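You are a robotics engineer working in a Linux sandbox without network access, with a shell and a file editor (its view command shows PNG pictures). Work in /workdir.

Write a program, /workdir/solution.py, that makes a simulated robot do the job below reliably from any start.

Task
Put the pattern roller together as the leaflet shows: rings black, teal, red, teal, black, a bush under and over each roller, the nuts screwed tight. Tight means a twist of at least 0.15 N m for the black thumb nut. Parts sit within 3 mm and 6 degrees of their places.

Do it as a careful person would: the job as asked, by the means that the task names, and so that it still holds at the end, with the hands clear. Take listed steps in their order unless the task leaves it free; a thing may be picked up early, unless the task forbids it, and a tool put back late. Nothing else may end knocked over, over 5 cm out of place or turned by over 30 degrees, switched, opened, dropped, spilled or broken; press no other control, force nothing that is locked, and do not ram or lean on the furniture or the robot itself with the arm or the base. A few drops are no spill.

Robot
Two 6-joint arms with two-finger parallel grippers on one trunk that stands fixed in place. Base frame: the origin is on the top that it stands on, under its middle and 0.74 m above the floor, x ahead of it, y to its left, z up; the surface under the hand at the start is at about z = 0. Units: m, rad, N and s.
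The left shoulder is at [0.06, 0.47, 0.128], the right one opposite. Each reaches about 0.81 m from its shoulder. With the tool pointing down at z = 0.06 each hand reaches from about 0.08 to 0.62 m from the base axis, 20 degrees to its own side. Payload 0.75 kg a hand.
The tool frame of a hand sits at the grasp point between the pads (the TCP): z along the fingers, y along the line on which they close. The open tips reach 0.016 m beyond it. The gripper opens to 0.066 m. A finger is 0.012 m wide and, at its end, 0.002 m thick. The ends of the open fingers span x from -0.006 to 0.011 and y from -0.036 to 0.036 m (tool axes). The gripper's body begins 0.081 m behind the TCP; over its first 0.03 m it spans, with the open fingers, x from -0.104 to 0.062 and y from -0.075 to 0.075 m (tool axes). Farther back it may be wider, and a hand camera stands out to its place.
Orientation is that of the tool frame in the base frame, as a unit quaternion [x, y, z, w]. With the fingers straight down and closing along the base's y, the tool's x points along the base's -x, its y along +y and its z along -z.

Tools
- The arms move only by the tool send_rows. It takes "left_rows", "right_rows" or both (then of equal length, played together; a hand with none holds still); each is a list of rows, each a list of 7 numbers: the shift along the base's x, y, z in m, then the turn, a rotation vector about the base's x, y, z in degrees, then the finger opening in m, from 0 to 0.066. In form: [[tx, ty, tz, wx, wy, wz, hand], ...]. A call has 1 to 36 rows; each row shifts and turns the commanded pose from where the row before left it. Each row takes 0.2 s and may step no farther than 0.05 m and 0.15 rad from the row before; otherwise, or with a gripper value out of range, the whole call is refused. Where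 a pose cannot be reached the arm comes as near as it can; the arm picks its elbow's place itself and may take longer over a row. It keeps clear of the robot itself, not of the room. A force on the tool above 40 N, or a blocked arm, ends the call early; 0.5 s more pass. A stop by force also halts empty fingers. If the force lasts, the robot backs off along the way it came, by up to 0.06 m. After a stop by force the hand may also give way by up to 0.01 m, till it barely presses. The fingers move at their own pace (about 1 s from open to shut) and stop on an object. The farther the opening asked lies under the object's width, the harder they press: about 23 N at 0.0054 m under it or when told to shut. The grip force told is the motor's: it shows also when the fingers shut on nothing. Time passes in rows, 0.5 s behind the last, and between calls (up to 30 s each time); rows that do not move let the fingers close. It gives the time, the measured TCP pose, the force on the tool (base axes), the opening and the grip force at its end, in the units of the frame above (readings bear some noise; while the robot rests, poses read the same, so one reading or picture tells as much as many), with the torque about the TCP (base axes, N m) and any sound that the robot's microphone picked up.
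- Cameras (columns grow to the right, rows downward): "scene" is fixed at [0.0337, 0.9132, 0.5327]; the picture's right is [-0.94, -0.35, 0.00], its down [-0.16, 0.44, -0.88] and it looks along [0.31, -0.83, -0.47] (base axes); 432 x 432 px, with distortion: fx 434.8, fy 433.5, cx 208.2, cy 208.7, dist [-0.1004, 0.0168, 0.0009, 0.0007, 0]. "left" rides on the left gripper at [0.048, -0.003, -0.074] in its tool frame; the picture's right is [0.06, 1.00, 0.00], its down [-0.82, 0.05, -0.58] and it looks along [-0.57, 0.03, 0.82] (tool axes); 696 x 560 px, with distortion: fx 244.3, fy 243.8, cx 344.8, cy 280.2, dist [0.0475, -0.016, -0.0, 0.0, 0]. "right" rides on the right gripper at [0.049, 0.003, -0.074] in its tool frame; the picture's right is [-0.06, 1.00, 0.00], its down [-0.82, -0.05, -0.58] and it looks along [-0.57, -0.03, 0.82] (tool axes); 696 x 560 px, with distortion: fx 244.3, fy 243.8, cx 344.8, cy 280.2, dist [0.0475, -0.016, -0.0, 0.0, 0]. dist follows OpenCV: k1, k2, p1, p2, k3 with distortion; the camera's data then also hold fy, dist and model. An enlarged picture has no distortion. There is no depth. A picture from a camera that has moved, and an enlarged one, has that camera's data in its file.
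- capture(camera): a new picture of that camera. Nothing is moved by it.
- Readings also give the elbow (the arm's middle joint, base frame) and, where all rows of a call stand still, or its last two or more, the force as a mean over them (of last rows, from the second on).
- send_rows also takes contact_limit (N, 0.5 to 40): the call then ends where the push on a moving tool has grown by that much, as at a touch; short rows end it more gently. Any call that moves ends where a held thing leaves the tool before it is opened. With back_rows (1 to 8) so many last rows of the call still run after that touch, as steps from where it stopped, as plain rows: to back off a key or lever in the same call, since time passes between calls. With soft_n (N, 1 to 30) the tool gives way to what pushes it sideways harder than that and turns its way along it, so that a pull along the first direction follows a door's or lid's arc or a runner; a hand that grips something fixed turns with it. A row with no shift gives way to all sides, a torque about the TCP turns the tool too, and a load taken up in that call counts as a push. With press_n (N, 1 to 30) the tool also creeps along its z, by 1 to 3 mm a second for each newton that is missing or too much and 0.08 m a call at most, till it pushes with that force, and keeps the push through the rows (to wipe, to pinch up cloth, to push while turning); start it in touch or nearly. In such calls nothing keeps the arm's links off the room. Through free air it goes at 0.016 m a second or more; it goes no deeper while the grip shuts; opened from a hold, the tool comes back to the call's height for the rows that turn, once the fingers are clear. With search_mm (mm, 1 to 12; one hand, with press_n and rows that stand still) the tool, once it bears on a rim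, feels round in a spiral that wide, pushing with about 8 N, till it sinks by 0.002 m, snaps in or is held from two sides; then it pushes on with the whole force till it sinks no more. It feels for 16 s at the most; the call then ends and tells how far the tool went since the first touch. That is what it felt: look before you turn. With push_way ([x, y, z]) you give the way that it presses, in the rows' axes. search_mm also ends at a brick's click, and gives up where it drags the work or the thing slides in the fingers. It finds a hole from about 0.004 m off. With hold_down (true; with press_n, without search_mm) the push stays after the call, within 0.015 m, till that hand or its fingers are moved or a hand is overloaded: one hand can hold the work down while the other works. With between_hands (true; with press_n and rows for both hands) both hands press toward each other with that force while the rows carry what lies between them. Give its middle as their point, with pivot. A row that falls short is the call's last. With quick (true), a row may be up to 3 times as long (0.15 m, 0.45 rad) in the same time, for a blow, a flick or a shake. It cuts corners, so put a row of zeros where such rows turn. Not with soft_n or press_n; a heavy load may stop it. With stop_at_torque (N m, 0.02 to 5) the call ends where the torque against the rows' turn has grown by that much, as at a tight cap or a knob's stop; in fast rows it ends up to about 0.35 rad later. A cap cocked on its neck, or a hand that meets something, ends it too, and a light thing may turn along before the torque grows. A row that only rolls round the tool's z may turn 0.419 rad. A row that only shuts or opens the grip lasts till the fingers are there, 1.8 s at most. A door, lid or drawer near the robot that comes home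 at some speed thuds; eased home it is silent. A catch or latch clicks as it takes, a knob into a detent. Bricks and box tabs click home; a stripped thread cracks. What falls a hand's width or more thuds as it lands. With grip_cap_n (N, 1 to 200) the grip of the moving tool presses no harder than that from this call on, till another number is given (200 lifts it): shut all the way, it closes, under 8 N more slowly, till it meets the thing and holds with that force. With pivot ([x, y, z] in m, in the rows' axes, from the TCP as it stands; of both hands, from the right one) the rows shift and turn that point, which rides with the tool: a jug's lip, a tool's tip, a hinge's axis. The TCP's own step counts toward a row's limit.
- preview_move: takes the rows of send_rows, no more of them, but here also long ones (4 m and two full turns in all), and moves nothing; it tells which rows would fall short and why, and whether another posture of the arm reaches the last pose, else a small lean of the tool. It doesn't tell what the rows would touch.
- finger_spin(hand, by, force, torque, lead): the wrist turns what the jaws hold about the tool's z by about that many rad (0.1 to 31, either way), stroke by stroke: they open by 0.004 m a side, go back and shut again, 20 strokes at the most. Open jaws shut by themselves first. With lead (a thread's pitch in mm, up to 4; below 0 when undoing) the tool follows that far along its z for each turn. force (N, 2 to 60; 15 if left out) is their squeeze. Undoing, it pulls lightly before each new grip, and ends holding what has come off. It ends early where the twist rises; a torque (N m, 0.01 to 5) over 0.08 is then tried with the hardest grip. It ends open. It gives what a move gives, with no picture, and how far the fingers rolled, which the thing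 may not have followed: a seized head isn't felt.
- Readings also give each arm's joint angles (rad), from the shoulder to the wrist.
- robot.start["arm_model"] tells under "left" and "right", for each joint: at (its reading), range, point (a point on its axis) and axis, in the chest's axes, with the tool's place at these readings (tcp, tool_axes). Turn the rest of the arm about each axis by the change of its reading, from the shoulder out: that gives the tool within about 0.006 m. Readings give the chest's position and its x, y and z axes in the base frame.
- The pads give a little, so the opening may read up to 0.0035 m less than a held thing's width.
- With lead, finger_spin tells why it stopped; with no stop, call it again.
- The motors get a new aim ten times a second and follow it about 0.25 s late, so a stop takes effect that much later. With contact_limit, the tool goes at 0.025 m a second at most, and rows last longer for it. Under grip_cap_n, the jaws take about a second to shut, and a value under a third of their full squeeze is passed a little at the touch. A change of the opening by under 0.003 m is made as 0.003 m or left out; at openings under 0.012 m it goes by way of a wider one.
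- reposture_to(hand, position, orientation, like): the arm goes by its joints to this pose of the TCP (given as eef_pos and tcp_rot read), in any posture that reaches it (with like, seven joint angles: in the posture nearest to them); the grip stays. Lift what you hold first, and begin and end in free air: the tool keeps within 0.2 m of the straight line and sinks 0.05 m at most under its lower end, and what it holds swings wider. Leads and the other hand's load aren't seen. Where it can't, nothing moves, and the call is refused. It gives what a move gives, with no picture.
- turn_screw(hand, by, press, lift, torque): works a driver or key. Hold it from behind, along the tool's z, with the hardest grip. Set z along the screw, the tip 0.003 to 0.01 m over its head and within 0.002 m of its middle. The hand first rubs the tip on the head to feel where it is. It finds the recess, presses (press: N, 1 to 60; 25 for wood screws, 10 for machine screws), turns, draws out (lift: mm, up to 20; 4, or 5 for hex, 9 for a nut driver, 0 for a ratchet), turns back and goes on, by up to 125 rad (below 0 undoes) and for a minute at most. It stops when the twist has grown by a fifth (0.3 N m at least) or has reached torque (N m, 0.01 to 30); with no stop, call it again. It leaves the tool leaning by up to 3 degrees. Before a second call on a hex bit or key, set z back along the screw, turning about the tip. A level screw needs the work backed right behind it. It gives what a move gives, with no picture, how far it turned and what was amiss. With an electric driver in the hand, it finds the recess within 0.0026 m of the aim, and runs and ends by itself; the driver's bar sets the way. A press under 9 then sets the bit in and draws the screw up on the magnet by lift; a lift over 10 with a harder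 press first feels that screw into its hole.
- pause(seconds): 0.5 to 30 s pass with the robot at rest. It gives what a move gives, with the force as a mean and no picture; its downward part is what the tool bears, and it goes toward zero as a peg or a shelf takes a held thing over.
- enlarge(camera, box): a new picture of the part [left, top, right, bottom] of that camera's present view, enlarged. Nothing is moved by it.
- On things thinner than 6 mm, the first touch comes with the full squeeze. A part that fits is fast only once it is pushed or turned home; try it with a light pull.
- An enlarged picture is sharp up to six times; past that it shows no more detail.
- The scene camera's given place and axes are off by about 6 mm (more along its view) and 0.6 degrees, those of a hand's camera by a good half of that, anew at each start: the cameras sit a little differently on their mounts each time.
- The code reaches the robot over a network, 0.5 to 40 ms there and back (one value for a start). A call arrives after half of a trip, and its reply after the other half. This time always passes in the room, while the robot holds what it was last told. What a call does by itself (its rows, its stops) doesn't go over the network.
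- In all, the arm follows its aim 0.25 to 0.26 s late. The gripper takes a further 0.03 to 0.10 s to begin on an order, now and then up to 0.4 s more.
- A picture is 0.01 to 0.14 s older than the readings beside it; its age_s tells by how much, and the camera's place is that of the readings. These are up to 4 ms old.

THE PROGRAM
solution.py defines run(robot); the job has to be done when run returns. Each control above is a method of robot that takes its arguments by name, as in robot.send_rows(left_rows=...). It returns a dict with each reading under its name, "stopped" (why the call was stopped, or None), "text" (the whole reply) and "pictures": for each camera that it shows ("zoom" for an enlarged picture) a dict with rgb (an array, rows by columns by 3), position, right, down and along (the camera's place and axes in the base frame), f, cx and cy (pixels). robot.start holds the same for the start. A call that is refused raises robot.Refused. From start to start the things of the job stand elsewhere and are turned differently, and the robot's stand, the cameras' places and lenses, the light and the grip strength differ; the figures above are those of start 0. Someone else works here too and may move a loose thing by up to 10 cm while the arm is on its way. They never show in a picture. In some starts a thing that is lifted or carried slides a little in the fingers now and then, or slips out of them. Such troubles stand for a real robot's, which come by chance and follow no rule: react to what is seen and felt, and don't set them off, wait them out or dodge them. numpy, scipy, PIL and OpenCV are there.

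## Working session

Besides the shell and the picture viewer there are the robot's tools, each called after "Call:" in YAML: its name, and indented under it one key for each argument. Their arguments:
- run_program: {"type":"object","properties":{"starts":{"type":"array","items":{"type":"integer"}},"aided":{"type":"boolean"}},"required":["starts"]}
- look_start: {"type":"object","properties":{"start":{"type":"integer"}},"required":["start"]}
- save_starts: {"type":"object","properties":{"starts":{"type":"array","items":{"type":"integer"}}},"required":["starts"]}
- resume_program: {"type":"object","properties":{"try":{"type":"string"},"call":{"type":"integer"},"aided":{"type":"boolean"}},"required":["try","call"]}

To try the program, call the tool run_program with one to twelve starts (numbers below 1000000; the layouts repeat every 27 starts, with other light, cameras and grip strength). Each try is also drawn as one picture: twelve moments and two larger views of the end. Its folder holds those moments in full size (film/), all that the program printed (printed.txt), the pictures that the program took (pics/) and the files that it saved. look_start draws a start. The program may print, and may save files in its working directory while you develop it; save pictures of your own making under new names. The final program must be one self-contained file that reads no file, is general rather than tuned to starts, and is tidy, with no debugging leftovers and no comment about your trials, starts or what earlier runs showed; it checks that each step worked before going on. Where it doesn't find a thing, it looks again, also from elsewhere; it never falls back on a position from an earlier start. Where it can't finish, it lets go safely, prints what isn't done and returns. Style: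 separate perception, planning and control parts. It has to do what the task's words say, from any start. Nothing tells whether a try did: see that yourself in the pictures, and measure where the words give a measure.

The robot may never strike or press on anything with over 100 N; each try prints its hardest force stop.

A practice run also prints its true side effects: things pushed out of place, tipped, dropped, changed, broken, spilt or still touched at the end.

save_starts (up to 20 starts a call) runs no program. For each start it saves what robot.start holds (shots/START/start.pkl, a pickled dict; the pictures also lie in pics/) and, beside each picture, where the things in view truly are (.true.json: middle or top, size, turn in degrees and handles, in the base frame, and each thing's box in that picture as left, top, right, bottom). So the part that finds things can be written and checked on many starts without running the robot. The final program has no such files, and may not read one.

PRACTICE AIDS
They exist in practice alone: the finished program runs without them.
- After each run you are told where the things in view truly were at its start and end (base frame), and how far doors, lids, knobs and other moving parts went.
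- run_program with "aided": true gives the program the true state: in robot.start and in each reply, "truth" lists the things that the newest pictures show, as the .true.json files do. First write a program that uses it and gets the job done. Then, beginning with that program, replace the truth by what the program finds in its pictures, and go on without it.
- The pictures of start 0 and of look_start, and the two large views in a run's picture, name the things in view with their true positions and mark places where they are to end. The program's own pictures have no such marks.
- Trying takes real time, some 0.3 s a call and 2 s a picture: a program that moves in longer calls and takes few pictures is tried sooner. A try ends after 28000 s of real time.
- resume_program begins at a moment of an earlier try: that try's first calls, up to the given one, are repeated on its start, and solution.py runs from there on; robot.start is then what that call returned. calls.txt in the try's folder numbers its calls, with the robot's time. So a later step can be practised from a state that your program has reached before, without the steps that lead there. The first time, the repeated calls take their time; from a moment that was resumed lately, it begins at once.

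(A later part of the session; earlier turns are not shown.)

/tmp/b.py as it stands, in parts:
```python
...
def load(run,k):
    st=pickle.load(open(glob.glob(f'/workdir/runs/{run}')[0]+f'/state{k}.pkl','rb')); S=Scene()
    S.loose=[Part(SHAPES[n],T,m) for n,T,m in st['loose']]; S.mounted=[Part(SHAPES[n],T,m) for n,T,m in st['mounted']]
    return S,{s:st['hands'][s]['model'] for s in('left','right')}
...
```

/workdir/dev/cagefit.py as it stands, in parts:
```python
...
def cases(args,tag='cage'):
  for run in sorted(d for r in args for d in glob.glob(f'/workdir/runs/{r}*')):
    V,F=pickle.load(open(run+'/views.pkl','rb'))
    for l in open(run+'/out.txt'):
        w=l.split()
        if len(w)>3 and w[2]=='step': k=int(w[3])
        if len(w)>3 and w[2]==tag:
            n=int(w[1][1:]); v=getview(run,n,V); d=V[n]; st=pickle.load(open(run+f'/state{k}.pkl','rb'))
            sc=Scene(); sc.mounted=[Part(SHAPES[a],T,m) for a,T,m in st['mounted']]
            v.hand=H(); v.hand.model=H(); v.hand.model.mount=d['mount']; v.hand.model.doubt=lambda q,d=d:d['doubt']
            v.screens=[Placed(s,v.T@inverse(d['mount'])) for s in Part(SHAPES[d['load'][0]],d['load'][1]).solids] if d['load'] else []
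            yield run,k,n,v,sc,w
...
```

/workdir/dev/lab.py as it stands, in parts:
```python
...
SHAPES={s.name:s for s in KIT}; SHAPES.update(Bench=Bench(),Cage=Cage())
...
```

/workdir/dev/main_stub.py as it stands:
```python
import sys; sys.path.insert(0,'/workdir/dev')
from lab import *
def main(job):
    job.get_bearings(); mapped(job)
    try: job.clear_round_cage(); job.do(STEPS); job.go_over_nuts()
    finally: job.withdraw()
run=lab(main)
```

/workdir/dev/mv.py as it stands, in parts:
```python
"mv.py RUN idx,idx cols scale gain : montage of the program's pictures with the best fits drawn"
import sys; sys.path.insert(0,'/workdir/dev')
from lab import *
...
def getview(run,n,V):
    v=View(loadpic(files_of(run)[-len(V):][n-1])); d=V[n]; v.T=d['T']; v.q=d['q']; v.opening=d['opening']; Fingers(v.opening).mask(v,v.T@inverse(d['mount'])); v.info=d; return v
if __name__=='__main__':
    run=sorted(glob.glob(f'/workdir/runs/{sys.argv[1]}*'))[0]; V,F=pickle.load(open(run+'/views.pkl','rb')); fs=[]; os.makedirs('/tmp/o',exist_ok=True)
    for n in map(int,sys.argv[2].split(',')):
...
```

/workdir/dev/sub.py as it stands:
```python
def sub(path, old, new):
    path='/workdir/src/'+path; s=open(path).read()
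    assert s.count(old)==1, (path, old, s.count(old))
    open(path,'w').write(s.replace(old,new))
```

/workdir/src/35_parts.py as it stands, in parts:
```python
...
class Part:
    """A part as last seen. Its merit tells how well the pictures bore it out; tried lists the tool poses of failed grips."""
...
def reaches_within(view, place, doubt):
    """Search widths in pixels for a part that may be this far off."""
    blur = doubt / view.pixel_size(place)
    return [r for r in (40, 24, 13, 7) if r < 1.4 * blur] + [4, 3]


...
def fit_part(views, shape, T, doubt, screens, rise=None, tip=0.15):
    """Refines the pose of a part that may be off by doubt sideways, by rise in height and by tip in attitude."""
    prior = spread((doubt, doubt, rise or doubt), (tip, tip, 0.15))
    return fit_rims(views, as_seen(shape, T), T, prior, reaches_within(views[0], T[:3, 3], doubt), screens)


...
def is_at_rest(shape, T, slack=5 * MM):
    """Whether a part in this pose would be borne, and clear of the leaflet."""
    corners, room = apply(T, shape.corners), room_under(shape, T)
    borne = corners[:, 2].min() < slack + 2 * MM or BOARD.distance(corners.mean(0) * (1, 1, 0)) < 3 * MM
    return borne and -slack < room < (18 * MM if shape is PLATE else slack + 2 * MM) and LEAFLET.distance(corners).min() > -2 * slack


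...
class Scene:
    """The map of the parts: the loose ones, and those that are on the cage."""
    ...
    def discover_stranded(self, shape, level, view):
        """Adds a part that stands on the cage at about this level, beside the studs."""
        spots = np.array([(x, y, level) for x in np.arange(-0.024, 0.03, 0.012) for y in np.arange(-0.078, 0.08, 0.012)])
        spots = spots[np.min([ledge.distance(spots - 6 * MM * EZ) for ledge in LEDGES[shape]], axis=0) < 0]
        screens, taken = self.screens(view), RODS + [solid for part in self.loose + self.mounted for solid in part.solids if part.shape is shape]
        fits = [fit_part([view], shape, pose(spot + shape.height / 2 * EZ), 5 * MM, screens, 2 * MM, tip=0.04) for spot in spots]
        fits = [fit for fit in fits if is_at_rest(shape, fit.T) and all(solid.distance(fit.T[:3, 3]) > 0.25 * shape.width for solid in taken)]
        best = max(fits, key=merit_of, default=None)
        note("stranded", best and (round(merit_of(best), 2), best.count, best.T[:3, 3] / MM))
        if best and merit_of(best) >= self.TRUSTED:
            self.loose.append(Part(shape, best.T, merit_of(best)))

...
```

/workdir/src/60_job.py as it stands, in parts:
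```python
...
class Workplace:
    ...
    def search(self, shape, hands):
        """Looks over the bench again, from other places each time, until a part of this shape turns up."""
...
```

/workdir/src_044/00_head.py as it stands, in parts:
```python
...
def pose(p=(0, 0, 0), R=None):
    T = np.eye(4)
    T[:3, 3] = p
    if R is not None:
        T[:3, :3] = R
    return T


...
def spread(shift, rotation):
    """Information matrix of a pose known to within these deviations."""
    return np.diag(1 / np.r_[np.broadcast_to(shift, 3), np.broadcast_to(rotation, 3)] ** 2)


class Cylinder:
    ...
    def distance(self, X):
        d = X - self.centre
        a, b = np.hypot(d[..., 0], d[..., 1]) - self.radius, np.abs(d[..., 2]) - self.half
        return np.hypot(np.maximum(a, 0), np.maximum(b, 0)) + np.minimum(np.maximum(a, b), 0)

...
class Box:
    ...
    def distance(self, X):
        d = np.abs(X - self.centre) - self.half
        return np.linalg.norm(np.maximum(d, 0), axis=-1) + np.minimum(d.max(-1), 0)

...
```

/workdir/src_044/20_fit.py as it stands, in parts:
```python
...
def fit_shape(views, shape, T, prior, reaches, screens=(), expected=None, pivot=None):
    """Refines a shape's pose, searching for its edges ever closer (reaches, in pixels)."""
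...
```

View /workdir/pics/m1.png

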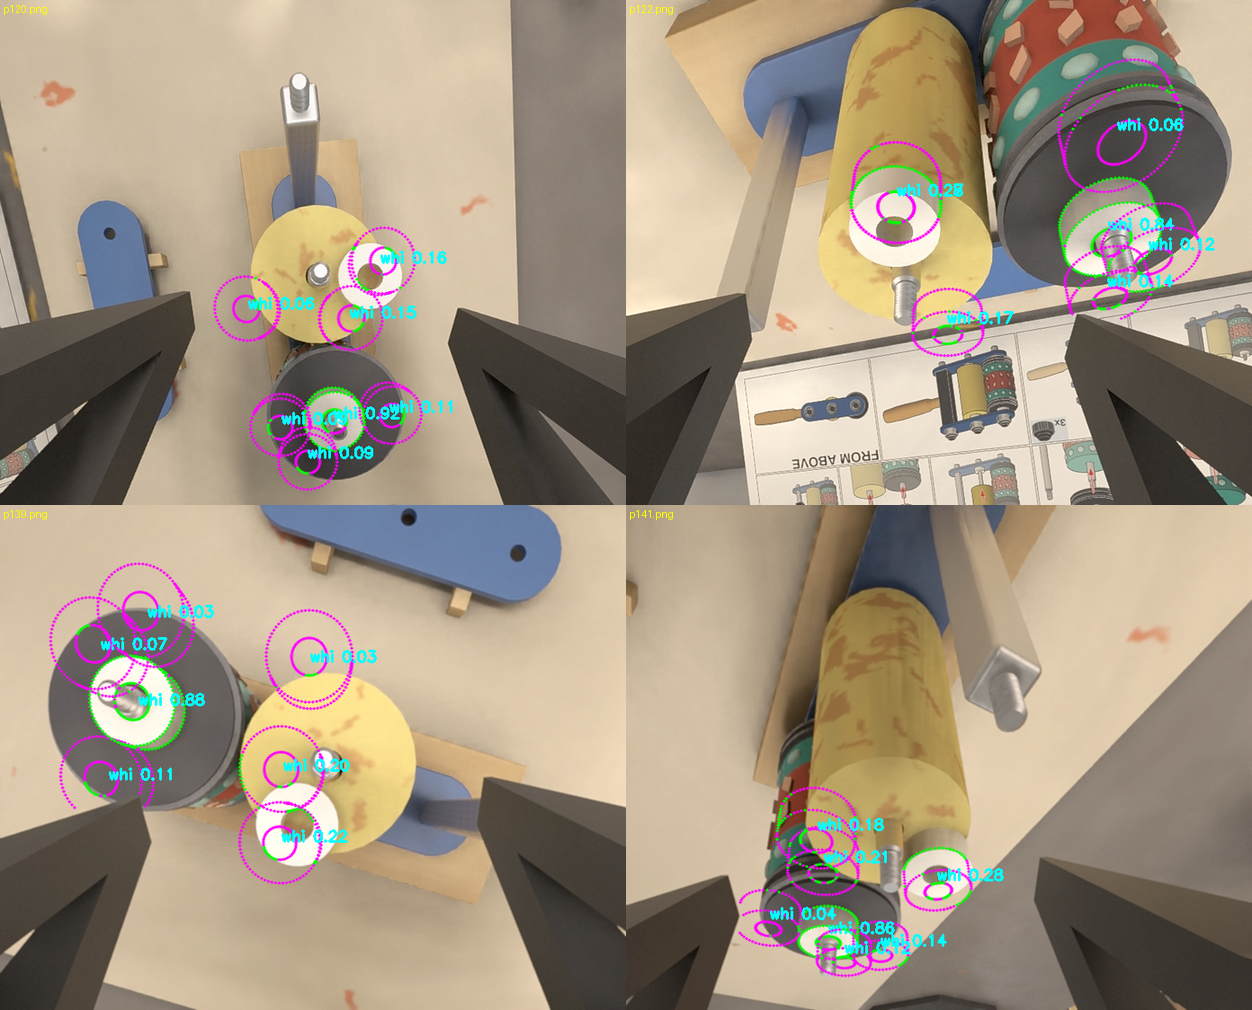

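View /workdir/pics/m2.png

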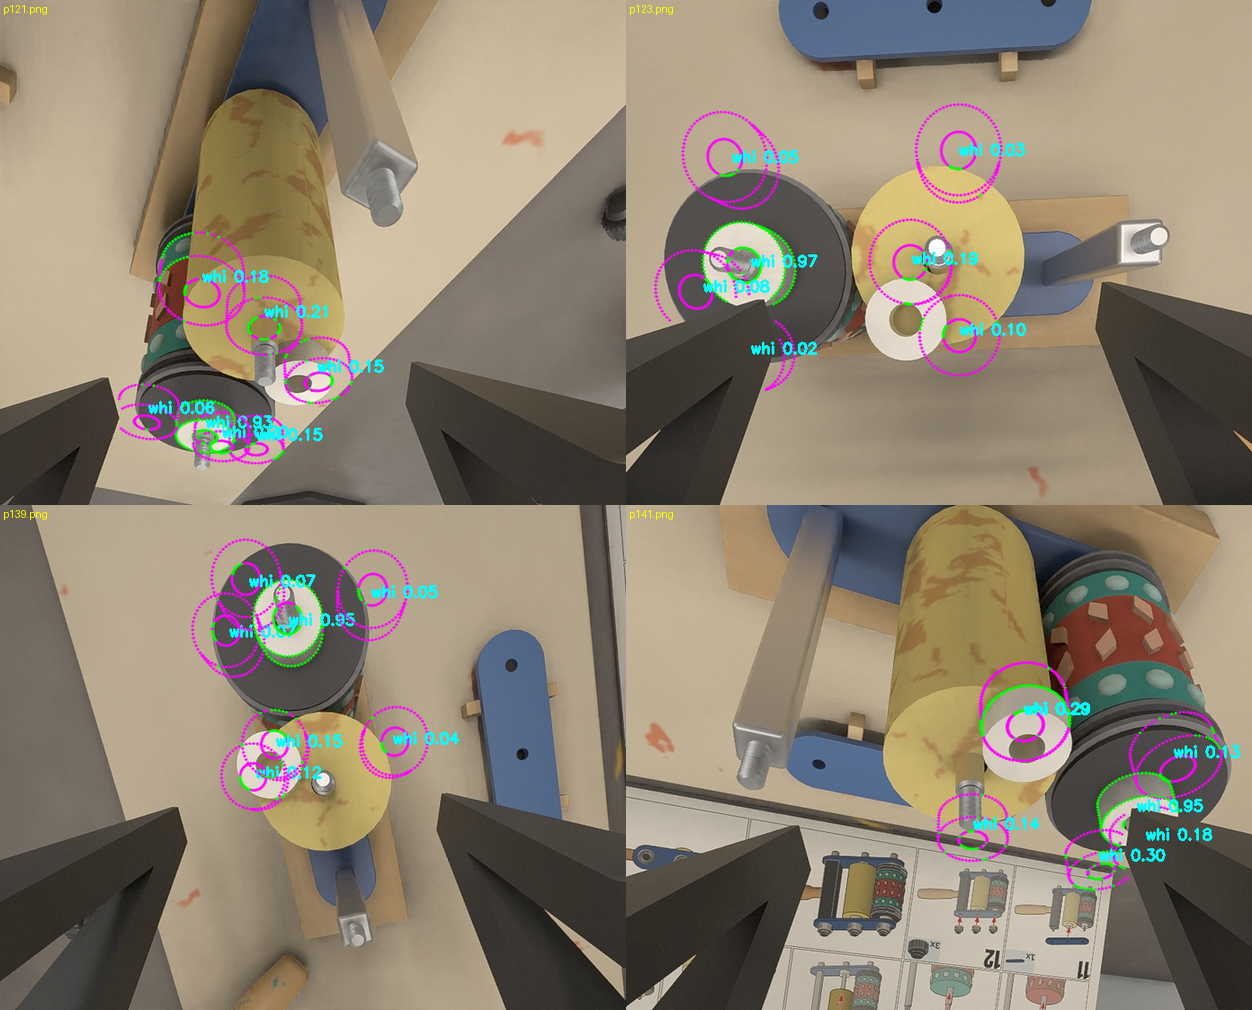

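```bash
cd /workdir; for s in 15 20 26; do echo "=== $s"; awk '/step 8 call/{f=1} f' runs/047_start$s/out.txt | cut -c1-170 | sed -n '12,62p' | grep -v settled; done
```

```text
=== 15
 699 p109 MISS [ 15.  -13.9   0. ] 53.25 [ 0.1 -0.1 -1. ]
 706 p109 down [1.1 1.  0.1] [0.8, -2.1, 4.2]
 707 p109 down [ 0.9  1.5 -0.2] [1.5, -2.8, 4.3]
 708 p109 seat [1.3 1.5 0.4] [0.7, -3.0, 5.0] 0.000
 710 p109 left [ 0.5  1.2 -1.7]
 710 p110 seated 0.16 226 [-1.9  1.3 -1.6] [ 0.8 -0.2  0.1]
 716 p112 seated 0.010 174 [ 0.6 -1.2 -0.4] [-0. -0.  0.]
 720 p114 seated 0.17 216 [1.4 1.1 0.4] [-1.8 -0.2 -0.2]
 733 p116 seated 0.17 218 [-0.3  2.2 -0.2] [-0.7 -1.4  0.1]
 736 p118 seated 0.18 217 [ 1.6  1.8 -0.4] [1.5 1.3 0. ]
white bush, end rod: the white bush isn't on the cage
 747 p120 stranded (np.float64(0.76), 125, array([ 15.5,  40.5, 153. ]))
 750 p122 examine white bush [(0.87, 0), (0.0, 0), (0.0, 90), (0.0, 90), (0.0, 90)] [ 15.7  41.  152.6]
 750 p122 plan left 0.43 [ 0.  0. -1.] 0.035 0.030
 755 p123 before 0.72 255 [ 0.2 -0.3 -0.3] [-0.9  0.1 -0.1]
 759 p123 at part [ 0.3  1.  -0.9]
 761 p123 grip 20.40 29.80
 762 p124 held 0.80 185 [-0.1  0.1  0.6] [ 0.1 -0.1  0. ]
 764 p126 held 0.63 234 [-0.2  0.   0.4] [ 0.  -0.4  0. ]
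 764 p126 cage 0.48 50 [-0.3  0.4  0.7] [ 0.   0.1 -0. ]
 767 p126 above [-2.5 -0.4 17. ]
 770 p126 down [ 0.3  0.2 -1.2] [1.7, -4.2, 4.3]
 771 p126 down [0.5 0.2 0.9] [1.4, -2.7, 3.8]
 772 p126 seat [0.4 0.3 0.2] [-0.2, -0.8, 4.8] 0.000
 775 p126 left [-0.6  1.1 -0.7]
 775 p127 seated 0.83 229 [-0.   0.2  1.7] [-0.2  0.1 -0. ]
 775 p127 == white bush middle rod
 775 p127 step 9 call 438 cpu 142
 780 p129 examine white bush [(0.87, 55), (0.87, 55), (0.87, 55), (0.5, 57), (0.37, 11)] [192.3 388.2  13.2]
 780 p129 plan left 0.35 [-0.6  0.  -0.8] 0.035 0.022
 788 p130 before 0.89 258 [ 0.   0.4 -0.2] [ 0.  -0.1 -0.4]
 791 p130 at part [ 1.3 -0.5  3.5]
 792 p130 grip 20.70 29.90
 793 p131 held 0.85 180 [ 0.1  0.1 -0.2] [-0.1  0.   0.1]
white bush, middle rod: the white bush is held so that it can't go on
white bush, middle rod: the white bush is held so that it can't go on
 799 p133 held 0.63 179 [-0.4  0.   0.8] [ 0.1 -0.2 -0. ]
 806 p133 left [-0.9 -2.7 -0.6]
 809 p135 examine white bush [(0.86, 0), (0.86, 0), (0.2, 79), (0.19, 80), (0.16, 74)] [ 99.8 177.2  19.7]
 809 p135 plan left 0.050 [ 0.  0. -1.] 0.035 0.022
 812 p136 before 0.84 255 [ 0.2  0.1 -0.1] [ 0.  -0.1 -0. ]
 815 p136 at part [ 0.4  1.1 -1.2]
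 816 p136 grip 20.70 30.30
 817 p137 held 0.51 186 [-0.2  0.2  0.3] [ 0.   0.3 -0. ]
=== 20
 691 p109 MISS [ 11.7 -14.1  -0. ] 53.25 [-0. -0. -1.]
 694 p109 down [ 1.7 -0.7  2.2] [8.0, -12.9, 2.5]
 695 p109 down [ 1.6 -0.5 -0.5] [8.4, -11.7, 2.7]
 699 p109 left [1.7 0.9 3.6]
 699 p110 seated 0.000 115 [0. 0. 0.] [ 0. -0. -0.]
 705 p112 seated 0.18 214 [ 1.6  1.8 -0.2] [-2.3 -1.   0.2]
 713 p114 seated 0.10 171 [-1.8 -0.4  0.6] [-0.3 -0.2 -0.1]
 727 p116 seated 0.19 212 [-0.8  2.3 -0.4] [-0.7 -2.  -0.3]
 733 p118 seated 0.14 178 [-0.3 -0.3 -1. ] [ 0.1 -0.2  0. ]
white bush, end rod: the white bush isn't on the cage
 744 p120 stranded (np.float64(0.8), 123, array([ 13.4,  38.2, 152.9]))
 747 p122 examine white bush [(0.86, 1), (0.0, 0), (0.0, 90), (0.0, 90), (0.0, 90)] [ 13.4  38.6 152.6]
 747 p122 plan left 0.44 [-0.2  0.  -1. ] 0.035 0.022
 753 p123 before 0.79 257 [-0.  -0.4 -0.6] [ 0.1 -0.1  0.1]
 757 p123 at part [-0.8 -0.   0.2]
 758 p123 grip 20.40 32.90
 760 p124 held 0.84 188 [-0.1  0.2  0.4] [-0.3  0.2  0.2]
 762 p126 held 0.67 241 [-0.2  0.   0.4] [ 0.2 -0.5 -0. ]
 762 p126 cage 0.56 51 [-0.5  0.4  1.4] [0.1 0.1 0. ]
 764 p126 above [-0.5  1.4 16.9]
 767 p126 down [-0.6 -0.6 -0. ] [9.7, -12.3, 3.3]
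 768 p126 down [-0.8 -0.3  2. ] [7.4, -8.8, 2.2]
 769 p126 seat [-0.5 -0.3  1.6] [8.2, -9.2, 3.2] 0.000
 773 p126 left [-1.1 -0.2  1.5]
 773 p127 seated 0.83 222 [-0.7 -0.7  1.6] [-0.1  0.1 -0. ]
 773 p127 == white bush middle rod
 773 p127 step 9 call 424 cpu 135
 780 p129 examine white bush [(0.68, 57), (0.67, 57), (0.57, 55), (0.56, 60), (0.56, 61)] [ -9.4 402.9  20.3]
 780 p129 plan left 0.22 [ 0.2  0.  -1. ] 0.035 0.022
 793 p130 before 0.030 245 [-0.3 -0.3  0.1] [ 0.  -0.   2.4]
white bush, middle rod: the white bush isn't where it was
white bush, middle rod: the white bush isn't where it was
 799 p133 examine white bush [(0.8, 56), (0.37, 73), (0.31, 72), (0.25, 77), (0.24, 88)] [-15.7 407.9  13.3]
 799 p133 plan left 0.15 [ 0.2  0.  -1. ] 0.035 0.022
 804 p134 before 0.71 248 [-0.1 -0.1 -0.4] [ 0.5 -0.  -0.3]
 807 p134 at part [-0.2  0.1  1.8]
 808 p134 grip 20.40 33.00
 810 p135 held 0.77 179 [-0.4  0.2  1. ] [ 0.  -0.5 -0. ]
 817 p137 held 0.65 234 [ 0.2  0.  -0.3] [-0.1  0.8 -0. ]
 817 p137 cage 0.60 98 [-0.4  0.6  0.7] [ 0.1 -0.2  0.1]
 820 p137 above [ 0.9  1.1 14.8]
 828 p137 down [ 0.1  0.8 -2.2] [9.4, -12.6, 2.9]
 829 p137 down [0.1 0.9 0.3] [3.0, -3.0, 3.9]
 832 p137 left [-0.8  1.3 -0.2]
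 832 p138 seated 0.88 214 [0.2 1.1 1.9] [ 0.2  0.1 -0. ]
=== 26
 607 p103 MISS [-8.8 15.   0. ] 53.25 [ 0. -0. -1.]
 610 p103 down [-0.2  1.5  1.6] [1.4, -2.3, 3.1]
 612 p103 down [0.2 1.1 2.3] [0.1, -1.5, 3.3]
 612 p103 seat [0.3 0.9 3. ] [0.9, -0.8, 4.4] 0.000
 616 p103 left [1.8 0.5 2.2]
 616 p104 seated 0.14 217 [-0.3  1.2 -0.3] [ 0.7 -0.5 -0.1]
 621 p106 seated 0.18 222 [-1.4  0.2 -2.4] [ 0.7 -0.5  0.1]
 626 p108 seated 0.12 193 [-0.4 -1.4  1. ] [-0.4  0.   0.2]
 636 p110 seated 0.17 218 [ 0.4  1.3 -0.1] [-1.  -2.1  0. ]
 638 p112 seated 0.14 217 [ 1.8  0.6 -0.1] [-1.1 -0.3  0. ]
white bush, end rod: the white bush isn't on the cage
 649 p114 stranded (np.float64(0.91), 114, array([ -7.9,  68.7, 151.8]))
 655 p116 stranded (np.float64(0.2), 124, array([ 13.9,  67.7, 151.1]))
 659 p118 examine white bush [(0.82, 1), (0.0, 0), (0.0, 90), (0.0, 90), (0.0, 90)] [ -8.   68.8 151.8]
 659 p118 plan left 0.51 [-0.2  0.  -1. ] 0.035 0.022
 664 p119 before 0.88 259 [0.1 0.3 0.2] [ 0.3 -0.3 -0.2]
 670 p119 at part [ 0.7  0.2 -0.9]
 671 p119 grip 20.70 33.30
 672 p120 held 0.87 183 [-0.1  0.2  0.3] [ 0.1  0.2 -0.1]
 674 p122 held 0.78 234 [-0.4  0.   0.7] [ 0.1 -0.5 -0. ]
 674 p122 cage 0.65 43 [ 0.8 -0.3  0.9] [-0.  -0.1  0. ]
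 676 p122 above [-1.3 -0.5 11.8]
 685 p122 down [ 0.4  0.3 -0.5] [-0.5, -0.8, 3.8]
 686 p122 down [0.8 0.  7.4] [-0.3, -0.6, 14.2]
 691 p122 down [ 0.8  1.  -2.6] [3.2, -6.0, 4.2]
 693 p122 left [ 2.   0.4 -0.2]
 693 p123 seated 0.89 218 [1.2 0.9 1.6] [ 0.1 -0.   0. ]
 693 p123 == white bush middle rod
 693 p123 step 9 call 408 cpu 130
 715 p128 examine white bush [(0.62, 77), (0.57, 76), (0.22, 77), (0.16, 86), (0.13, 80)] [-196.3  532.2   11.1]
 722 p130 examine white bush [(0.49, 84), (0.48, 84), (0.4, 86), (0.32, 86), (0.23, 86)] [-196.8  531.7    8.6]
 729 p132 examine white bush [(0.32, 88), (0.3, 88), (0.29, 88), (0.25, 85), (0.14, 88)] [-196.   533.     7.7]
white bush, middle rod: the white bush isn't where it was
 737 p134 stranded (np.float64(0.1), 166, array([ -2.5,  31.6, 150.1]))
 743 p136 stranded (np.float64(0.11), 217, array([ 12.3,  66.8, 148.1]))
white bush, middle rod: no white bush was found
 826 p151 stranded (np.float64(0.1), 97, array([ -0. , -20.2, 150.5]))
 832 p153 stranded (np.float64(0.18), 132, array([ 23.8,  -5.3, 150.8]))
white bush, middle rod: no white bush was found
 918 p169 stranded (np.float64(0.11), 148, array([ -9.7,  37.7, 151.2]))
 924 p171 stranded (np.float64(0.15), 154, array([ 13.5,  17.7, 150.6]))
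white bush, middle rod: no white bush was found
 987 p185 stranded (np.float64(0.1), 143, array([ 11.3,  40.1, 153.3]))
 994 p187 stranded (np.float64(0.14), 132, array([ 11.4,  17.3, 151.1]))
white bush, middle rod: no white bush was found
1071 p202 stranded (np.float64(0.11), 97, array([  0.2, -20.3, 150.4]))
1077 p204 stranded (np.float64(0.2), 135, array([ 24.9,  -5.6, 150.2]))
```

```bash
cd /workdir; sed -n 1,256p src/20_fit.py | sed -n 95,256p
```

```text
def stadium(half_length, radius, z, cue, step):
    """Outline of a plate with round ends that lies along y."""
    rows = [line((s * radius, -half_length, z), (s * radius, half_length, z), s * EX, cue, step) for s in (-1, 1)]
    rows += [arc(np.array([0, s * half_length, z]), radius, cue, step, (1 - s) * math.pi / 2, math.pi) for s in (-1, 1)]
    return np.vstack(rows)


def in_the_way(eye, points, solids):
    """The solids that may stand between the eye and these points."""
    if not len(solids) or not len(points):
        return []
    middle = points.mean(0)
    ray, hubs = middle - eye, np.array([solid.centre for solid in solids]) - eye
    along = np.clip(hubs @ ray / (ray @ ray), 0, 1)
    apart = np.linalg.norm(hubs - along[:, None] * ray, axis=1) - np.linalg.norm(points - middle, axis=1).max()
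    return [solid for solid, distance in zip(solids, apart) if distance < solid.reach + 3 * MM]


def hidden(eye, points, solids):
    """Which of these points the solids hide from the eye."""
    found = np.zeros(len(points), bool)
    for solid in in_the_way(eye, points, solids):
        found |= solid.blocks(eye, points, 2 * MM)
    return found


class View:
    """A picture with its lens and its camera's pose (x right, y down, z ahead)."""

    def __init__(self, picture, T=None):
        self.rgb = np.ascontiguousarray(picture["rgb"][..., :3])
        self.focal = np.array([picture["f"], picture.get("fy", picture["f"])], float)
        self.middle = np.array([picture["cx"], picture["cy"]], float)
        self.bend = np.array(picture.get("dist", (0, 0))[:2], float)
        self.size = np.array(self.rgb.shape[1::-1])
        axes = np.c_[picture["right"], picture["down"], picture["along"]]
        self.told = pose(picture["position"], Rotation.from_matrix(axes).as_matrix())
        self.T = self.told if T is None else T
        self.log = np.log(cv2.GaussianBlur(self.rgb.astype(np.float32), (0, 0), 0.8) + 14)
        self.free, self.screens, self.trust_cues = np.ones(self.rgb.shape[:2], np.uint8), [], True

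    @property
    def eye(self):
        return self.T[:3, 3]

    def project(self, X):
        v = (X - self.eye) @ self.T[:3, :3]
        x = v[..., :2] / np.maximum(v[..., 2:], 1e-4)
        r2 = np.minimum((x * x).sum(-1, keepdims=True), 4.0)
        return x * (1 + self.bend[0] * r2 + self.bend[1] * r2 * r2) * self.focal + self.middle

    def ray(self, uv):
        x = bent = (np.asarray(uv, float) - self.middle) / self.focal
        for _ in range(5):
            r2 = (x * x).sum(-1, keepdims=True)
            x = bent / (1 + self.bend[0] * r2 + self.bend[1] * r2 * r2)
        return unit(np.concatenate([x, np.ones_like(x[..., :1])], -1)) @ self.T[:3, :3].T

    def on_level(self, uv, z):
        d = self.ray(uv)
        return self.eye + d * (z - self.eye[2]) / np.minimum(d[..., 2:], -1e-3)

    def pixel_size(self, X):
        return max(float((X - self.eye) @ self.T[:3, 2]), 0.02) / self.focal[0]

    def shows(self, uv, margin=3):
        """Which pixels lie in the picture and aren't covered by the hand."""
        inside = ((uv >= margin) & (uv < self.size - margin)).all(-1)
        at = np.clip(uv, 0, self.size - 1).astype(int)
        return inside & (self.free[at[..., 1], at[..., 0]] > 0)

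    def sample(self, uv):
        uv = uv.astype(np.float32)
        return cv2.remap(self.log, uv[..., 0], uv[..., 1], cv2.INTER_LINEAR, borderMode=cv2.BORDER_REPLICATE)


class Sighting:
    """A shape's visible edge samples in one view, each with the likeliest picture edges near it."""

    def __init__(self, view, shape, T, reach, screens):
        eye = apply(inverse(T), view.eye)
        rows = shape.edges(eye, shape.spacing * view.pixel_size(T[:3, 3]))
        X = apply(T, rows[:, :3])
        uv = view.project(X)
        keep = view.shows(uv)
        rows, X, uv = rows[keep], X[keep], uv[keep]
        keep = np.ones(len(X), bool)
        for solid in shape.solids:
            keep &= ~solid.blocks(eye, rows[:, :3], -0.25 * MM)
        short = X + unit(view.eye - X) * 3 * MM
        for solid in in_the_way(view.eye, X, screens):
            keep &= ~solid.blocks(view.eye, short, 0.7 * MM)
        rows, X, uv = rows[keep], X[keep], uv[keep]
        along = unit(view.project(X + 1e-4 * rows[:, 3:6] @ T[:3, :3].T) - uv)
        normal = np.c_[along[:, 1], -along[:, 0]]
        outward = view.project(X + 1e-4 * rows[:, 6:9] @ T[:3, :3].T) - uv
        normal *= np.where((normal * outward).sum(1) < 0, -1, 1)[:, None]
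        self.view, self.points, self.uv, self.normal = view, rows[:, :3], uv, normal
        if len(X):
            self.offset, self.strength = self.search(along, rows[:, 9:] * view.trust_cues, reach, shape.contrast)
            either_side = view.sample(uv[:, None] + np.array([[-2], [2]]) * normal[:, None])
            self.washed_out = shape.pale & (either_side.min((1, 2)) > NEARLY_BURNT)

    def search(self, along, cue, reach, contrast):
        steps = np.arange(-reach - 2, reach + 3.0)
        track = self.uv[:, None] + steps[:, None] * self.normal[:, None]
        colour = sum(self.view.sample(track + t * along[:, None]) for t in (-1.5, 0, 1.5)) / 3
        drop = colour[:, :-2] - colour[:, 2:]
        slope = np.where(cue.any(1)[:, None], np.einsum("nmc,nc->nm", drop, cue), 0.6 * np.linalg.norm(drop, axis=2))
        before, at, after = slope[:, :-2], slope[:, 1:-1], slope[:, 2:]
        peak = (at >= before) & (at > after) & (at > 0.25 * contrast) & self.view.shows(track[:, 2:-2], 1)
        strength = np.where(peak, at * at / (at * at + contrast * contrast), 0)
        strength *= np.sqrt(np.maximum(at, 0) / np.maximum(np.where(peak, at, 0).max(1, keepdims=True), 1e-6)).clip(0, 1)
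        offset = steps[2:-2] + 0.5 * (before - after) / np.minimum(before - 2 * at + after, -1e-6)
        best = np.argsort(-strength * (1 - 0.3 * (steps[2:-2] / reach) ** 2), axis=1)[:, :3]
        return np.take_along_axis(np.where(peak, offset, 0), best, 1), np.take_along_axis(strength, best, 1)

    def match(self, T, tolerance):
        """How far each sample is from its picture edge with the shape at T, and the weight of that."""
        moved = ((self.view.project(apply(T, self.points)) - self.uv) * self.normal).sum(1)
        miss = self.offset - moved[:, None]
        weight = self.strength / (1 + (miss / tolerance) ** 2) ** 2
        best = weight.argmax(1)[:, None]
        return np.take_along_axis(miss, best, 1)[:, 0], np.take_along_axis(weight, best, 1)[:, 0]

    def slopes(self, T, pivot):
        X = apply(T, self.points)
        uv = self.view.project(X)
        by_shift = np.stack([((self.view.project(X + 1e-5 * e) - uv) * self.normal).sum(1) for e in np.eye(3)], 1) * 1e5
        return np.hstack([by_shift, np.cross(X - pivot, by_shift)])


# score: mean support of the visible edge samples; weakest: that on the worst side; information: about the pivot, without the prior
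Fit = namedtuple("Fit", "T score weakest count information")
COMPASS = revolved([(1, 0)], 8)[:, :2]


def fit_shape(views, shape, T, prior, reaches, screens=(), expected=None, pivot=None):
    """Refines a shape's pose, searching for its edges ever closer (reaches, in pixels)."""
    expected = T if expected is None else expected
    anchor = np.zeros(3) if pivot is None else apply(inverse(expected), pivot)
    information, sightings = np.zeros((6, 6)), []
    for reach in reaches:
        sightings = [s for s in (Sighting(v, shape, T, int(reach), screens) for v in views) if len(s.points)]
        if sum(len(s.points) for s in sightings) < 8:
            return Fit(T, 0.0, 0.0, 0, np.zeros((6, 6)))
        slopes = np.vstack([s.slopes(T, apply(T, anchor)) for s in sightings])
        for tolerance in np.maximum(reach * np.array([0.8, 0.55, 0.4, 0.3]), 1.0):
            miss, weight = np.hstack([s.match(T, tolerance) for s in sightings])
            weighted = slopes.T * weight / tolerance ** 2
            information = weighted @ slopes
            pull = np.r_[apply(expected, anchor) - apply(T, anchor), gap(T, expected)[3:]]
            T = nudged(T, np.linalg.solve(information + prior, weighted @ miss + prior @ pull), apply(T, anchor))
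    support, weakest, count = 0.0, 0.0, 0
    for sighting in sightings:
        weight = sighting.match(T, 2.0)[1]
        telling = (weight > 0.5) | ~sighting.washed_out
        weight, sides = weight[telling], np.maximum(sighting.normal[telling] @ COMPASS.T, 0) ** 3
        weakest += len(weight) * ((weight @ sides + 0.2) / (sides.sum(0) + 1)).min()
        support, count = support + float(weight.sum()), count + len(weight)
    return Fit(T, support / max(count, 1), weakest / max(count, 1), count, information)
```

```bash
cd /workdir; cat > /tmp/ed2.py <<'E'
import sys; sys.path.insert(0,'/workdir/dev')
from sub import sub
sub('35_parts.py','''        spots = np.array([(x, y, level) for x in np.arange(-0.024, 0.03, 0.012) for y in np.arange(-0.078, 0.08, 0.012)])
        spots = spots[np.min([ledge.distance(spots - 6 * MM * EZ) for ledge in LEDGES[shape]], axis=0) < 0]
        screens, taken = self.screens(view), RODS + [solid for part in self.loose + self.mounted for solid in part.solids if part.shape is shape]
        fits = [fit_part([view], shape, pose(spot + shape.height / 2 * EZ), 5 * MM, screens, 2 * MM, tip=0.04) for spot in spots]
        fits = [fit for fit in fits if is_at_rest(shape, fit.T) and all(solid.distance(fit.T[:3, 3]) > 0.25 * shape.width for solid in taken)]
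        best = max(fits, key=merit_of, default=None)
''','''        taken = RODS + [solid for part in self.loose + self.mounted for solid in part.solids if part.shape is shape]

        def is_open(T):
            return is_at_rest(shape, T) and all(solid.distance(T[:3, 3]) > 0.25 * shape.width for solid in taken)

        spots = np.array([(x, y, level) for x in np.arange(-30, 31, 5) * MM for y in np.arange(-80, 81, 5) * MM])
        spots = spots[np.min([ledge.distance(spots - 6 * MM * EZ) for ledge in LEDGES[shape]], axis=0) < 0]
        screens, reaches = self.screens(view), reaches_within(view, level * EZ, 3 * MM)[:3]
        rough = [fit_shape([view], shape, T, spread((3 * MM, 3 * MM, 1.5 * MM), 0.03), reaches, screens)
                 for T in (pose(spot + (shape.height / 2 + 1 * MM) * EZ) for spot in spots) if is_open(T)]
        fits = [fit_part([view], shape, fit.T, 2 * MM, screens, tip=0.04) for fit in sorted(rough, key=worth)[-10:]]
        best = max((fit for fit in fits if is_open(fit.T)), key=merit_of, default=None)
''')
E
python /tmp/ed2.py
cat > dev/strand_off.py <<'E'
import sys,re; sys.path.insert(0,'/workdir/dev')
from mv import *
for run in sorted(glob.glob('/workdir/runs/'+sys.argv[1]+'*')):
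    V,F=pickle.load(open(run+'/views.pkl','rb')); k=0; n_done=0; print(run[-12:])
    for line in open(run+'/out.txt'):
        m=re.search(r'step (\d+) call',line)
        if m: k=int(m[1])
        if 'MISS' in line or 'STRAND' in line: print('   ',line.strip()[:70]); n_done=0
        m=re.search(r'p(\d+) stranded',line)
        if m and n_done<4:
            n_done+=1; v=getview(run,int(m[1]),V); st=pickle.load(open(run+f'/state{k}.pkl','rb')); sc=Scene()
            sc.mounted=[Part(SHAPES[n],T,mm) for n,T,mm in st['mounted']]; t=time.process_time()
            print('      was',line.split('stranded')[1].strip()[11:].replace('array',''),'now',end=' '); sc.discover_stranded(STEPS[k][0],STEPS[k][2],v); print('%60s cpu %.1f'%('',time.process_time()-t)) if n_done==1 else None
E
python dev/strand_off.py 047 2>&1 | cut -c1-170 | sed 's/np.float64//; s/array//'
```

```text
/047_start10
    335 p50 MISS [-17.1   0.7   0. ] 0.000 [ 0.6  0.  -0.8]
    705 p114 MISS [-8.  20.3  0. ] 53.25 [ 0. -0. -1.]
      was (0.17), 108, ([ -0.7,  67.8, 150.2])) now  p0 stranded ((0.85), 120, ([ -7.1,  72.3, 152.1]))
                                                             cpu 0.7
      was (0.14), 163, ([  1.1,  75.8, 149.8])) now  p0 stranded ((0.86), 176, ([ -7.5,  72.7, 151.9]))
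      was (0.14), 103, ([-11.4,  66.7, 152.1])) now  p0 stranded ((0.83), 113, ([ -7.5,  74.3, 152. ]))
      was (0.16), 149, ([  0.8,  77.8, 149.8])) now  p0 stranded ((0.87), 169, ([ -7.9,  74.5, 152. ]))
047_start139
      was (0.2), 15, ([-13.8, -18.8,  45.6])) now  p0 stranded ((0.21), 14, ([-13.6, -25.1,  46.5]))
                                                             cpu 2.2
      was (0.2), 21, ([ 9.9, 75.5, 45. ])) now  p0 stranded ((0.19), 21, ([ 9.4, 74.4, 46.3]))
    180 p30 MISS [-20.1   7.2   0. ] 53.25 [ 0.6 -0.2 -0.8]
      was (0.1), 109, ([ -1.1, -56.8,  45.4])) now  p0 stranded ((0.16), 156, ([ -8.1, -58.2,  46. ]))
                                                             cpu 2.4
      was (0.09), 38, ([ -0.9, -57.5,  45.6])) now  p0 stranded ((0.13), 54, ([  4.7, -58.6,  46.5]))
    640 p119 MISS [-6.6 16.7  0. ] 53.25 [-0. -0. -1.]
      was (0.33), 24, ([ -9.6,  18.1, 150.5])) now  p0 stranded ((0.83), 84, ([ -6.5,  70.8, 150.8]))
                                                             cpu 0.8
      was (0.43), 81, ([-10.4,  69.2, 148.7])) now  p0 stranded ((0.79), 133, ([ -6.2,  70.5, 151.9]))
      was (0.26), 66, ([ -5.4,  76. , 150.4])) now  p0 stranded ((0.94), 131, ([ -5.7,  68.5, 151.9]))
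      was (0.76), 101, ([ -6.2,  69. , 151.7])) now  p0 stranded ((0.73), 100, ([ -6.3,  68.8, 151.9]))
/047_start15
    211 p32 MISS [18.9  7.9  0. ] 53.25 [-0.6 -0.3 -0.8]
      was (0.14), 41, ([  6.7, -46.5,  44.9])) now  p0 stranded ((0.15), 22, ([12.4, 44.4, 46.6]))
                                                             cpu 1.8
      was (0.14), 161, ([ -9.5, -56.9,  45.3])) now  p0 stranded ((0.15), 159, ([ -8.8, -57.3,  45.9]))
    699 p109 MISS [ 15.  -13.9   0. ] 53.25 [ 0.1 -0.1 -1. ]
      was (0.76), 125, ([ 15.5,  40.5, 153. ])) now  p0 stranded ((0.77), 125, ([ 15.5,  40.5, 153. ]))
                                                             cpu 0.8
047_start186
    148 p25 MISS [20.5  7.4  0. ] 53.25 [-0.6 -0.2 -0.8]
      was (0.2), 20, ([ -9.7, -28.3,  45.6])) now  p0 stranded ((0.23), 20, ([ -9.6, -28.7,  46.7]))
                                                             cpu 1.8
    542 p98 MISS [19.  -0.2  0. ] 53.25 [-0.5 -0.1 -0.9]
      was (0.15), 123, ([ 25.7,  55.2, 150.3])) now  p0 stranded ((0.98), 124, ([ 18.7,  54. , 151.8]))
                                                             cpu 0.8
      was (0.91), 133, ([ 18.7,  53.8, 151.4])) now  p0 stranded ((0.92), 133, ([ 18.6,  53.8, 151.4]))
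/047_start20
    239 p36 MISS [-20.5  -4.5   0. ] 53.25 [ 0.6  0.  -0.8]
      was (0.11), 92, ([  8.6, -53.3,  45.5])) now  p0 stranded ((0.26), 19, ([-32.9, -82.4,  47.2]))
                                                             cpu 2.0
    691 p109 MISS [ 11.7 -14.1  -0. ] 53.25 [-0. -0. -1.]
      was (0.8), 123, ([ 13.4,  38.2, 152.9])) now  p0 stranded ((0.77), 124, ([ 13.4,  38.1, 153.2]))
                                                             cpu 0.8
/047_start26
    158 p26 MISS [ 7.5 19.6  0. ] 53.25 [-0.3 -0.5 -0.8]
      was (0.1), 154, ([ -9.1, -57.7,  43.6])) now  p0 stranded ((0.16), 134, ([ -7.9, -58.3,  45.7]))
                                                             cpu 2.3
      was (0.14), 16, ([-10.9,  44.1,  45.6])) now  p0 stranded ((0.15), 16, ([-10.9,  45.2,  46.6]))
    607 p103 MISS [-8.8 15.   0. ] 53.25 [ 0. -0. -1.]
      was (0.91), 114, ([ -7.9,  68.7, 151.8])) now  p0 stranded ((0.91), 114, ([ -7.9,  68.6, 151.9]))
                                                             cpu 0.8
      was (0.2), 124, ([ 13.9,  67.7, 151.1])) now  p0 stranded ((0.81), 205, ([ -8.2,  68.7, 151.7]))
      was (0.1), 166, ([ -2.5,  31.6, 150.1])) now  p0 stranded ((0.12), 160, ([  3.4,  15.5, 150.8]))
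      was (0.11), 217, ([ 12.3,  66.8, 148.1])) now  p0 stranded ((0.12), 169, ([ -6.5,  13.2, 152.5]))
s/047_start3
    196 p31 MISS [-20.4   5.5   0. ] 53.25 [ 0.6 -0.  -0.8]
    690 p109 MISS [-17.9   2.2  -0. ] 0.000 [ 0.2 -0.  -1. ]
      was (0.14), 109, ([-22.7,  -2.3, 149.9])) now  p0 stranded ((0.96), 120, ([-17.6,   2.4, 151.5]))
                                                             cpu 0.7
      was (0.14), 138, ([ 25.9,   5.8, 150.6])) now  p0 stranded ((0.98), 196, ([-17.6,   2.5, 152.4]))
      was (0.19), 101, ([-23.6,   4.3, 150.3])) now  p0 stranded ((0.9), 155, ([-17.3,   1.1, 153.2]))
      was (0.24), 142, ([-23.9,  11.3, 149.1])) now  p0 stranded ((0.7), 135, ([-17.7,   2. , 152. ]))
/047_start33
    243 p37 MISS [-20.6  -6.3   0. ] 0.000 [ 0.6 -0.  -0.8]
      was (0.12), 106, ([-8.8, 31.6, 46.2])) now  p0 stranded ((0.29), 18, ([14.3, -4.9, 46.3]))
                                                             cpu 1.8
    717 p114 MISS [18.7 -7.9 -0. ] 0.000 [-0. -0. -1.]
      was (0.13), 95, ([ 11.4,   7.5, 151. ])) now  p0 stranded ((0.9), 125, ([ 18.3,  -6.2, 152.5]))
                                                             cpu 0.7
      was (0.73), 121, ([ 18.5,  -6.7, 151.9])) now  p0 stranded ((0.73), 121, ([ 18.2,  -6.6, 152.1]))
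/047_start44
    148 p25 MISS [10.  18.2  0. ] 53.25 [-0.3 -0.6 -0.8]
      was (0.09), 161, ([ -0.5,  29.2, 151.2])) now  p0 stranded ((0.13), 163, ([ -9.5,  33.2, 151.3]))
                                                             cpu 0.7
      was (0.11), 139, ([-12.6,  39.1, 150.9])) now  p0 stranded ((0.15), 148, ([-11.8,  34. , 149.4]))
    685 p110 MISS [-16.1   8.5  -0. ] 0.000 [ 0.  0. -1.]
      was (0.16), 113, ([-12.7,  17.6, 150.2])) now  p0 stranded ((0.82), 120, ([-17.2,   9.2, 152.3]))
                                                             cpu 0.8
      was (0.13), 159, ([-14.7,  16.1, 150.3])) now  p0 stranded ((1.01), 153, ([-17.2,   9. , 152.8]))
      was (0.13), 131, ([-13.9,  15.2, 151.2])) now  p0 stranded ((0.95), 126, ([-17.5,   9.1, 151.8]))
      was (0.25), 183, ([-11.8,  12.2, 152.8])) now  p0 stranded ((1.0), 191, ([-17.8,   9.1, 152.8]))
s/047_start7
    263 p38 MISS [-20.1  -1.2   0. ] 0.000 [ 0.7  0.  -0.8]
      was (0.17), 33, ([ -8. , -35.4,  44.9])) now  p0 stranded ((0.3), 15, ([ -8.6, -25.4,  46.3]))
                                                             cpu 1.9
    653 p106 MISS [ -4.4 -20.5   0. ] 53.25 [ 0.  -0.2 -1. ]
      was (0.19), 123, ([ -9.1,  39.3, 149.8])) now  p0 stranded ((0.79), 123, ([ -4.8,  33.1, 153.6]))
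                                                             cpu 0.8
      was (0.23), 185, ([  1.6,  33.2, 151.9])) now  p0 stranded ((0.87), 194, ([ -5.6,  33. , 152. ]))
      was (0.14), 121, ([  0.9,  30.2, 151.1])) now  p0 stranded ((0.25), 124, ([ -4.3,  35.7, 154.7]))
      was (0.2), 134, ([ 13.5,  43.2, 149.4])) now  p0 stranded ((0.21), 107, ([ 19.4,  50.4, 150.2]))
```

```bash
cd /workdir; python dev/strand_off.py 042 2>&1 | cut -c1-170 | sed 's/np.float64//; s/array//' | grep -v cpu | head -70
```

```text
s/042_start0
    262 p42 STRAND [  6.4 -16.5   0. ] 0.000
      was (0.31), 107, ([  5. , -16.4, 172.5])) now  p0 stranded ((0.75), 112, ([  5.1, -16.1, 175.5]))
    744 p102 STRAND [-10.6 -18.9   0. ] 53.25
      was (0.23), 115, ([ -9.9,  32.3, 170.6])) now  p0 stranded ((0.77), 120, ([-10.2,  34. , 174.5]))
/042_start12
    289 p47 STRAND [  6.  -23.2   0. ] 0.000
      was (0.34), 107, ([  5.6, -24.2, 172.2])) now  p0 stranded ((0.83), 111, ([  5.6, -23.6, 175.3]))
      was (0.74), 84, ([ 16.2, -26.8, 171.7])) now  p0 stranded ((0.75), 85, ([ 16.2, -26.7, 171.8]))
    628 p92 STRAND [  6.6 -19.1   0. ] 53.25
      was (0.22), 117, ([  8.1,  31.1, 171.4])) now  p0 stranded ((0.75), 120, ([  6.4,  32.1, 174.5]))
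      was (0.12), 104, ([ -7.1, -53.6, 170.9])) now  p0 stranded ((0.12), 105, ([ -6.3, -54.1, 172.4]))
      was (0.12), 104, ([ -0.3, -57.7, 170.5])) now  p0 stranded ((0.15), 124, ([-17.5,  70.2, 174. ]))
s/042_start2
    283 p48 STRAND [ -3.7 -19.3   0. ] 0.000
      was (0.41), 107, ([ -6.4, -18.9, 173.1])) now  p0 stranded ((0.78), 111, ([ -6.4, -19. , 175. ]))
      was (0.64), 116, ([ -6.6,  15. , 174.3])) now  p0 stranded ((0.78), 117, ([ -6.7,  14.7, 175.7]))
    684 p96 STRAND [  8.4 -16.4   0. ] 53.25
      was (0.12), 119, ([  9.3,  40.8, 171. ])) now  p0 stranded ((0.75), 122, ([  5.9,  36.8, 175.6]))
    1246 p171 STRAND [-9.1 18.1  0. ] -53.25
      was (0.23), 116, ([-11.5, -31. , 171.1])) now  p0 stranded ((0.76), 121, ([-11.9, -32.5, 175.7]))
      was (0.24), 116, ([-11.5, -31.3, 171.1])) now  p0 stranded ((0.74), 121, ([-11.9, -32.8, 175.6]))
      was (0.6), 130, ([-12.1, -33.7, 173.7])) now  p0 stranded ((0.17), 126, ([-11.8, -31.6, 171.5]))
/042_start50
    251 p43 STRAND [-0.2 18.4  0. ] 0.000
      was (0.77), 116, ([ -0.8,  18. , 175.2])) now  p0 stranded ((0.81), 118, ([ -0.8,  17.7, 176.5]))
s/042_start6
    267 p42 STRAND [ 5.3 23.9  0. ] 0.000
      was (0.14), 116, ([  8.7,  28.8, 170.3])) now  p0 stranded ((0.73), 120, ([  5.4,  24.5, 175.7]))
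    1084 p154 STRAND [  8.1 -18.3   0. ] 53.25
      was (0.15), 118, ([ 10.4,  41.4, 171.2])) now  p0 stranded ((0.66), 121, ([  7.6,  34.4, 174.9]))
      was (0.78), 96, ([-12.9,  16.9, 173.6])) now  p0 stranded ((0.81), 98, ([-12.8,  16.8, 174.3]))
      was (0.1), 104, ([ -0.3, -58.9, 171. ])) now  p0 stranded ((0.8), 98, ([-12.8,  16.7, 174.5]))
      was (0.12), 107, ([ -0.2, -56. , 170.5])) now  p0 stranded ((0.14), 97, ([ -3.2, -55.6, 171.6]))
s/042_start8
    813 p114 STRAND [  4.4 -22.2   0. ] 53.25
      was (0.14), 116, ([  2.5,  30.7, 171.1])) now  p0 stranded ((0.64), 120, ([  4.5,  31. , 176. ]))
    1106 p146 STRAND [-5.8 22.1  0. ] -53.25
      was (0.59), 117, ([ -7.5, -28.4, 174.2])) now  p0 stranded ((0.62), 119, ([ -7.4, -28. , 176.1]))
```

```bash
cd /workdir
rm -rf src_048; cp -r src src_048; cp dev/main_stub.py solution.py
```

```text
(no output)
```

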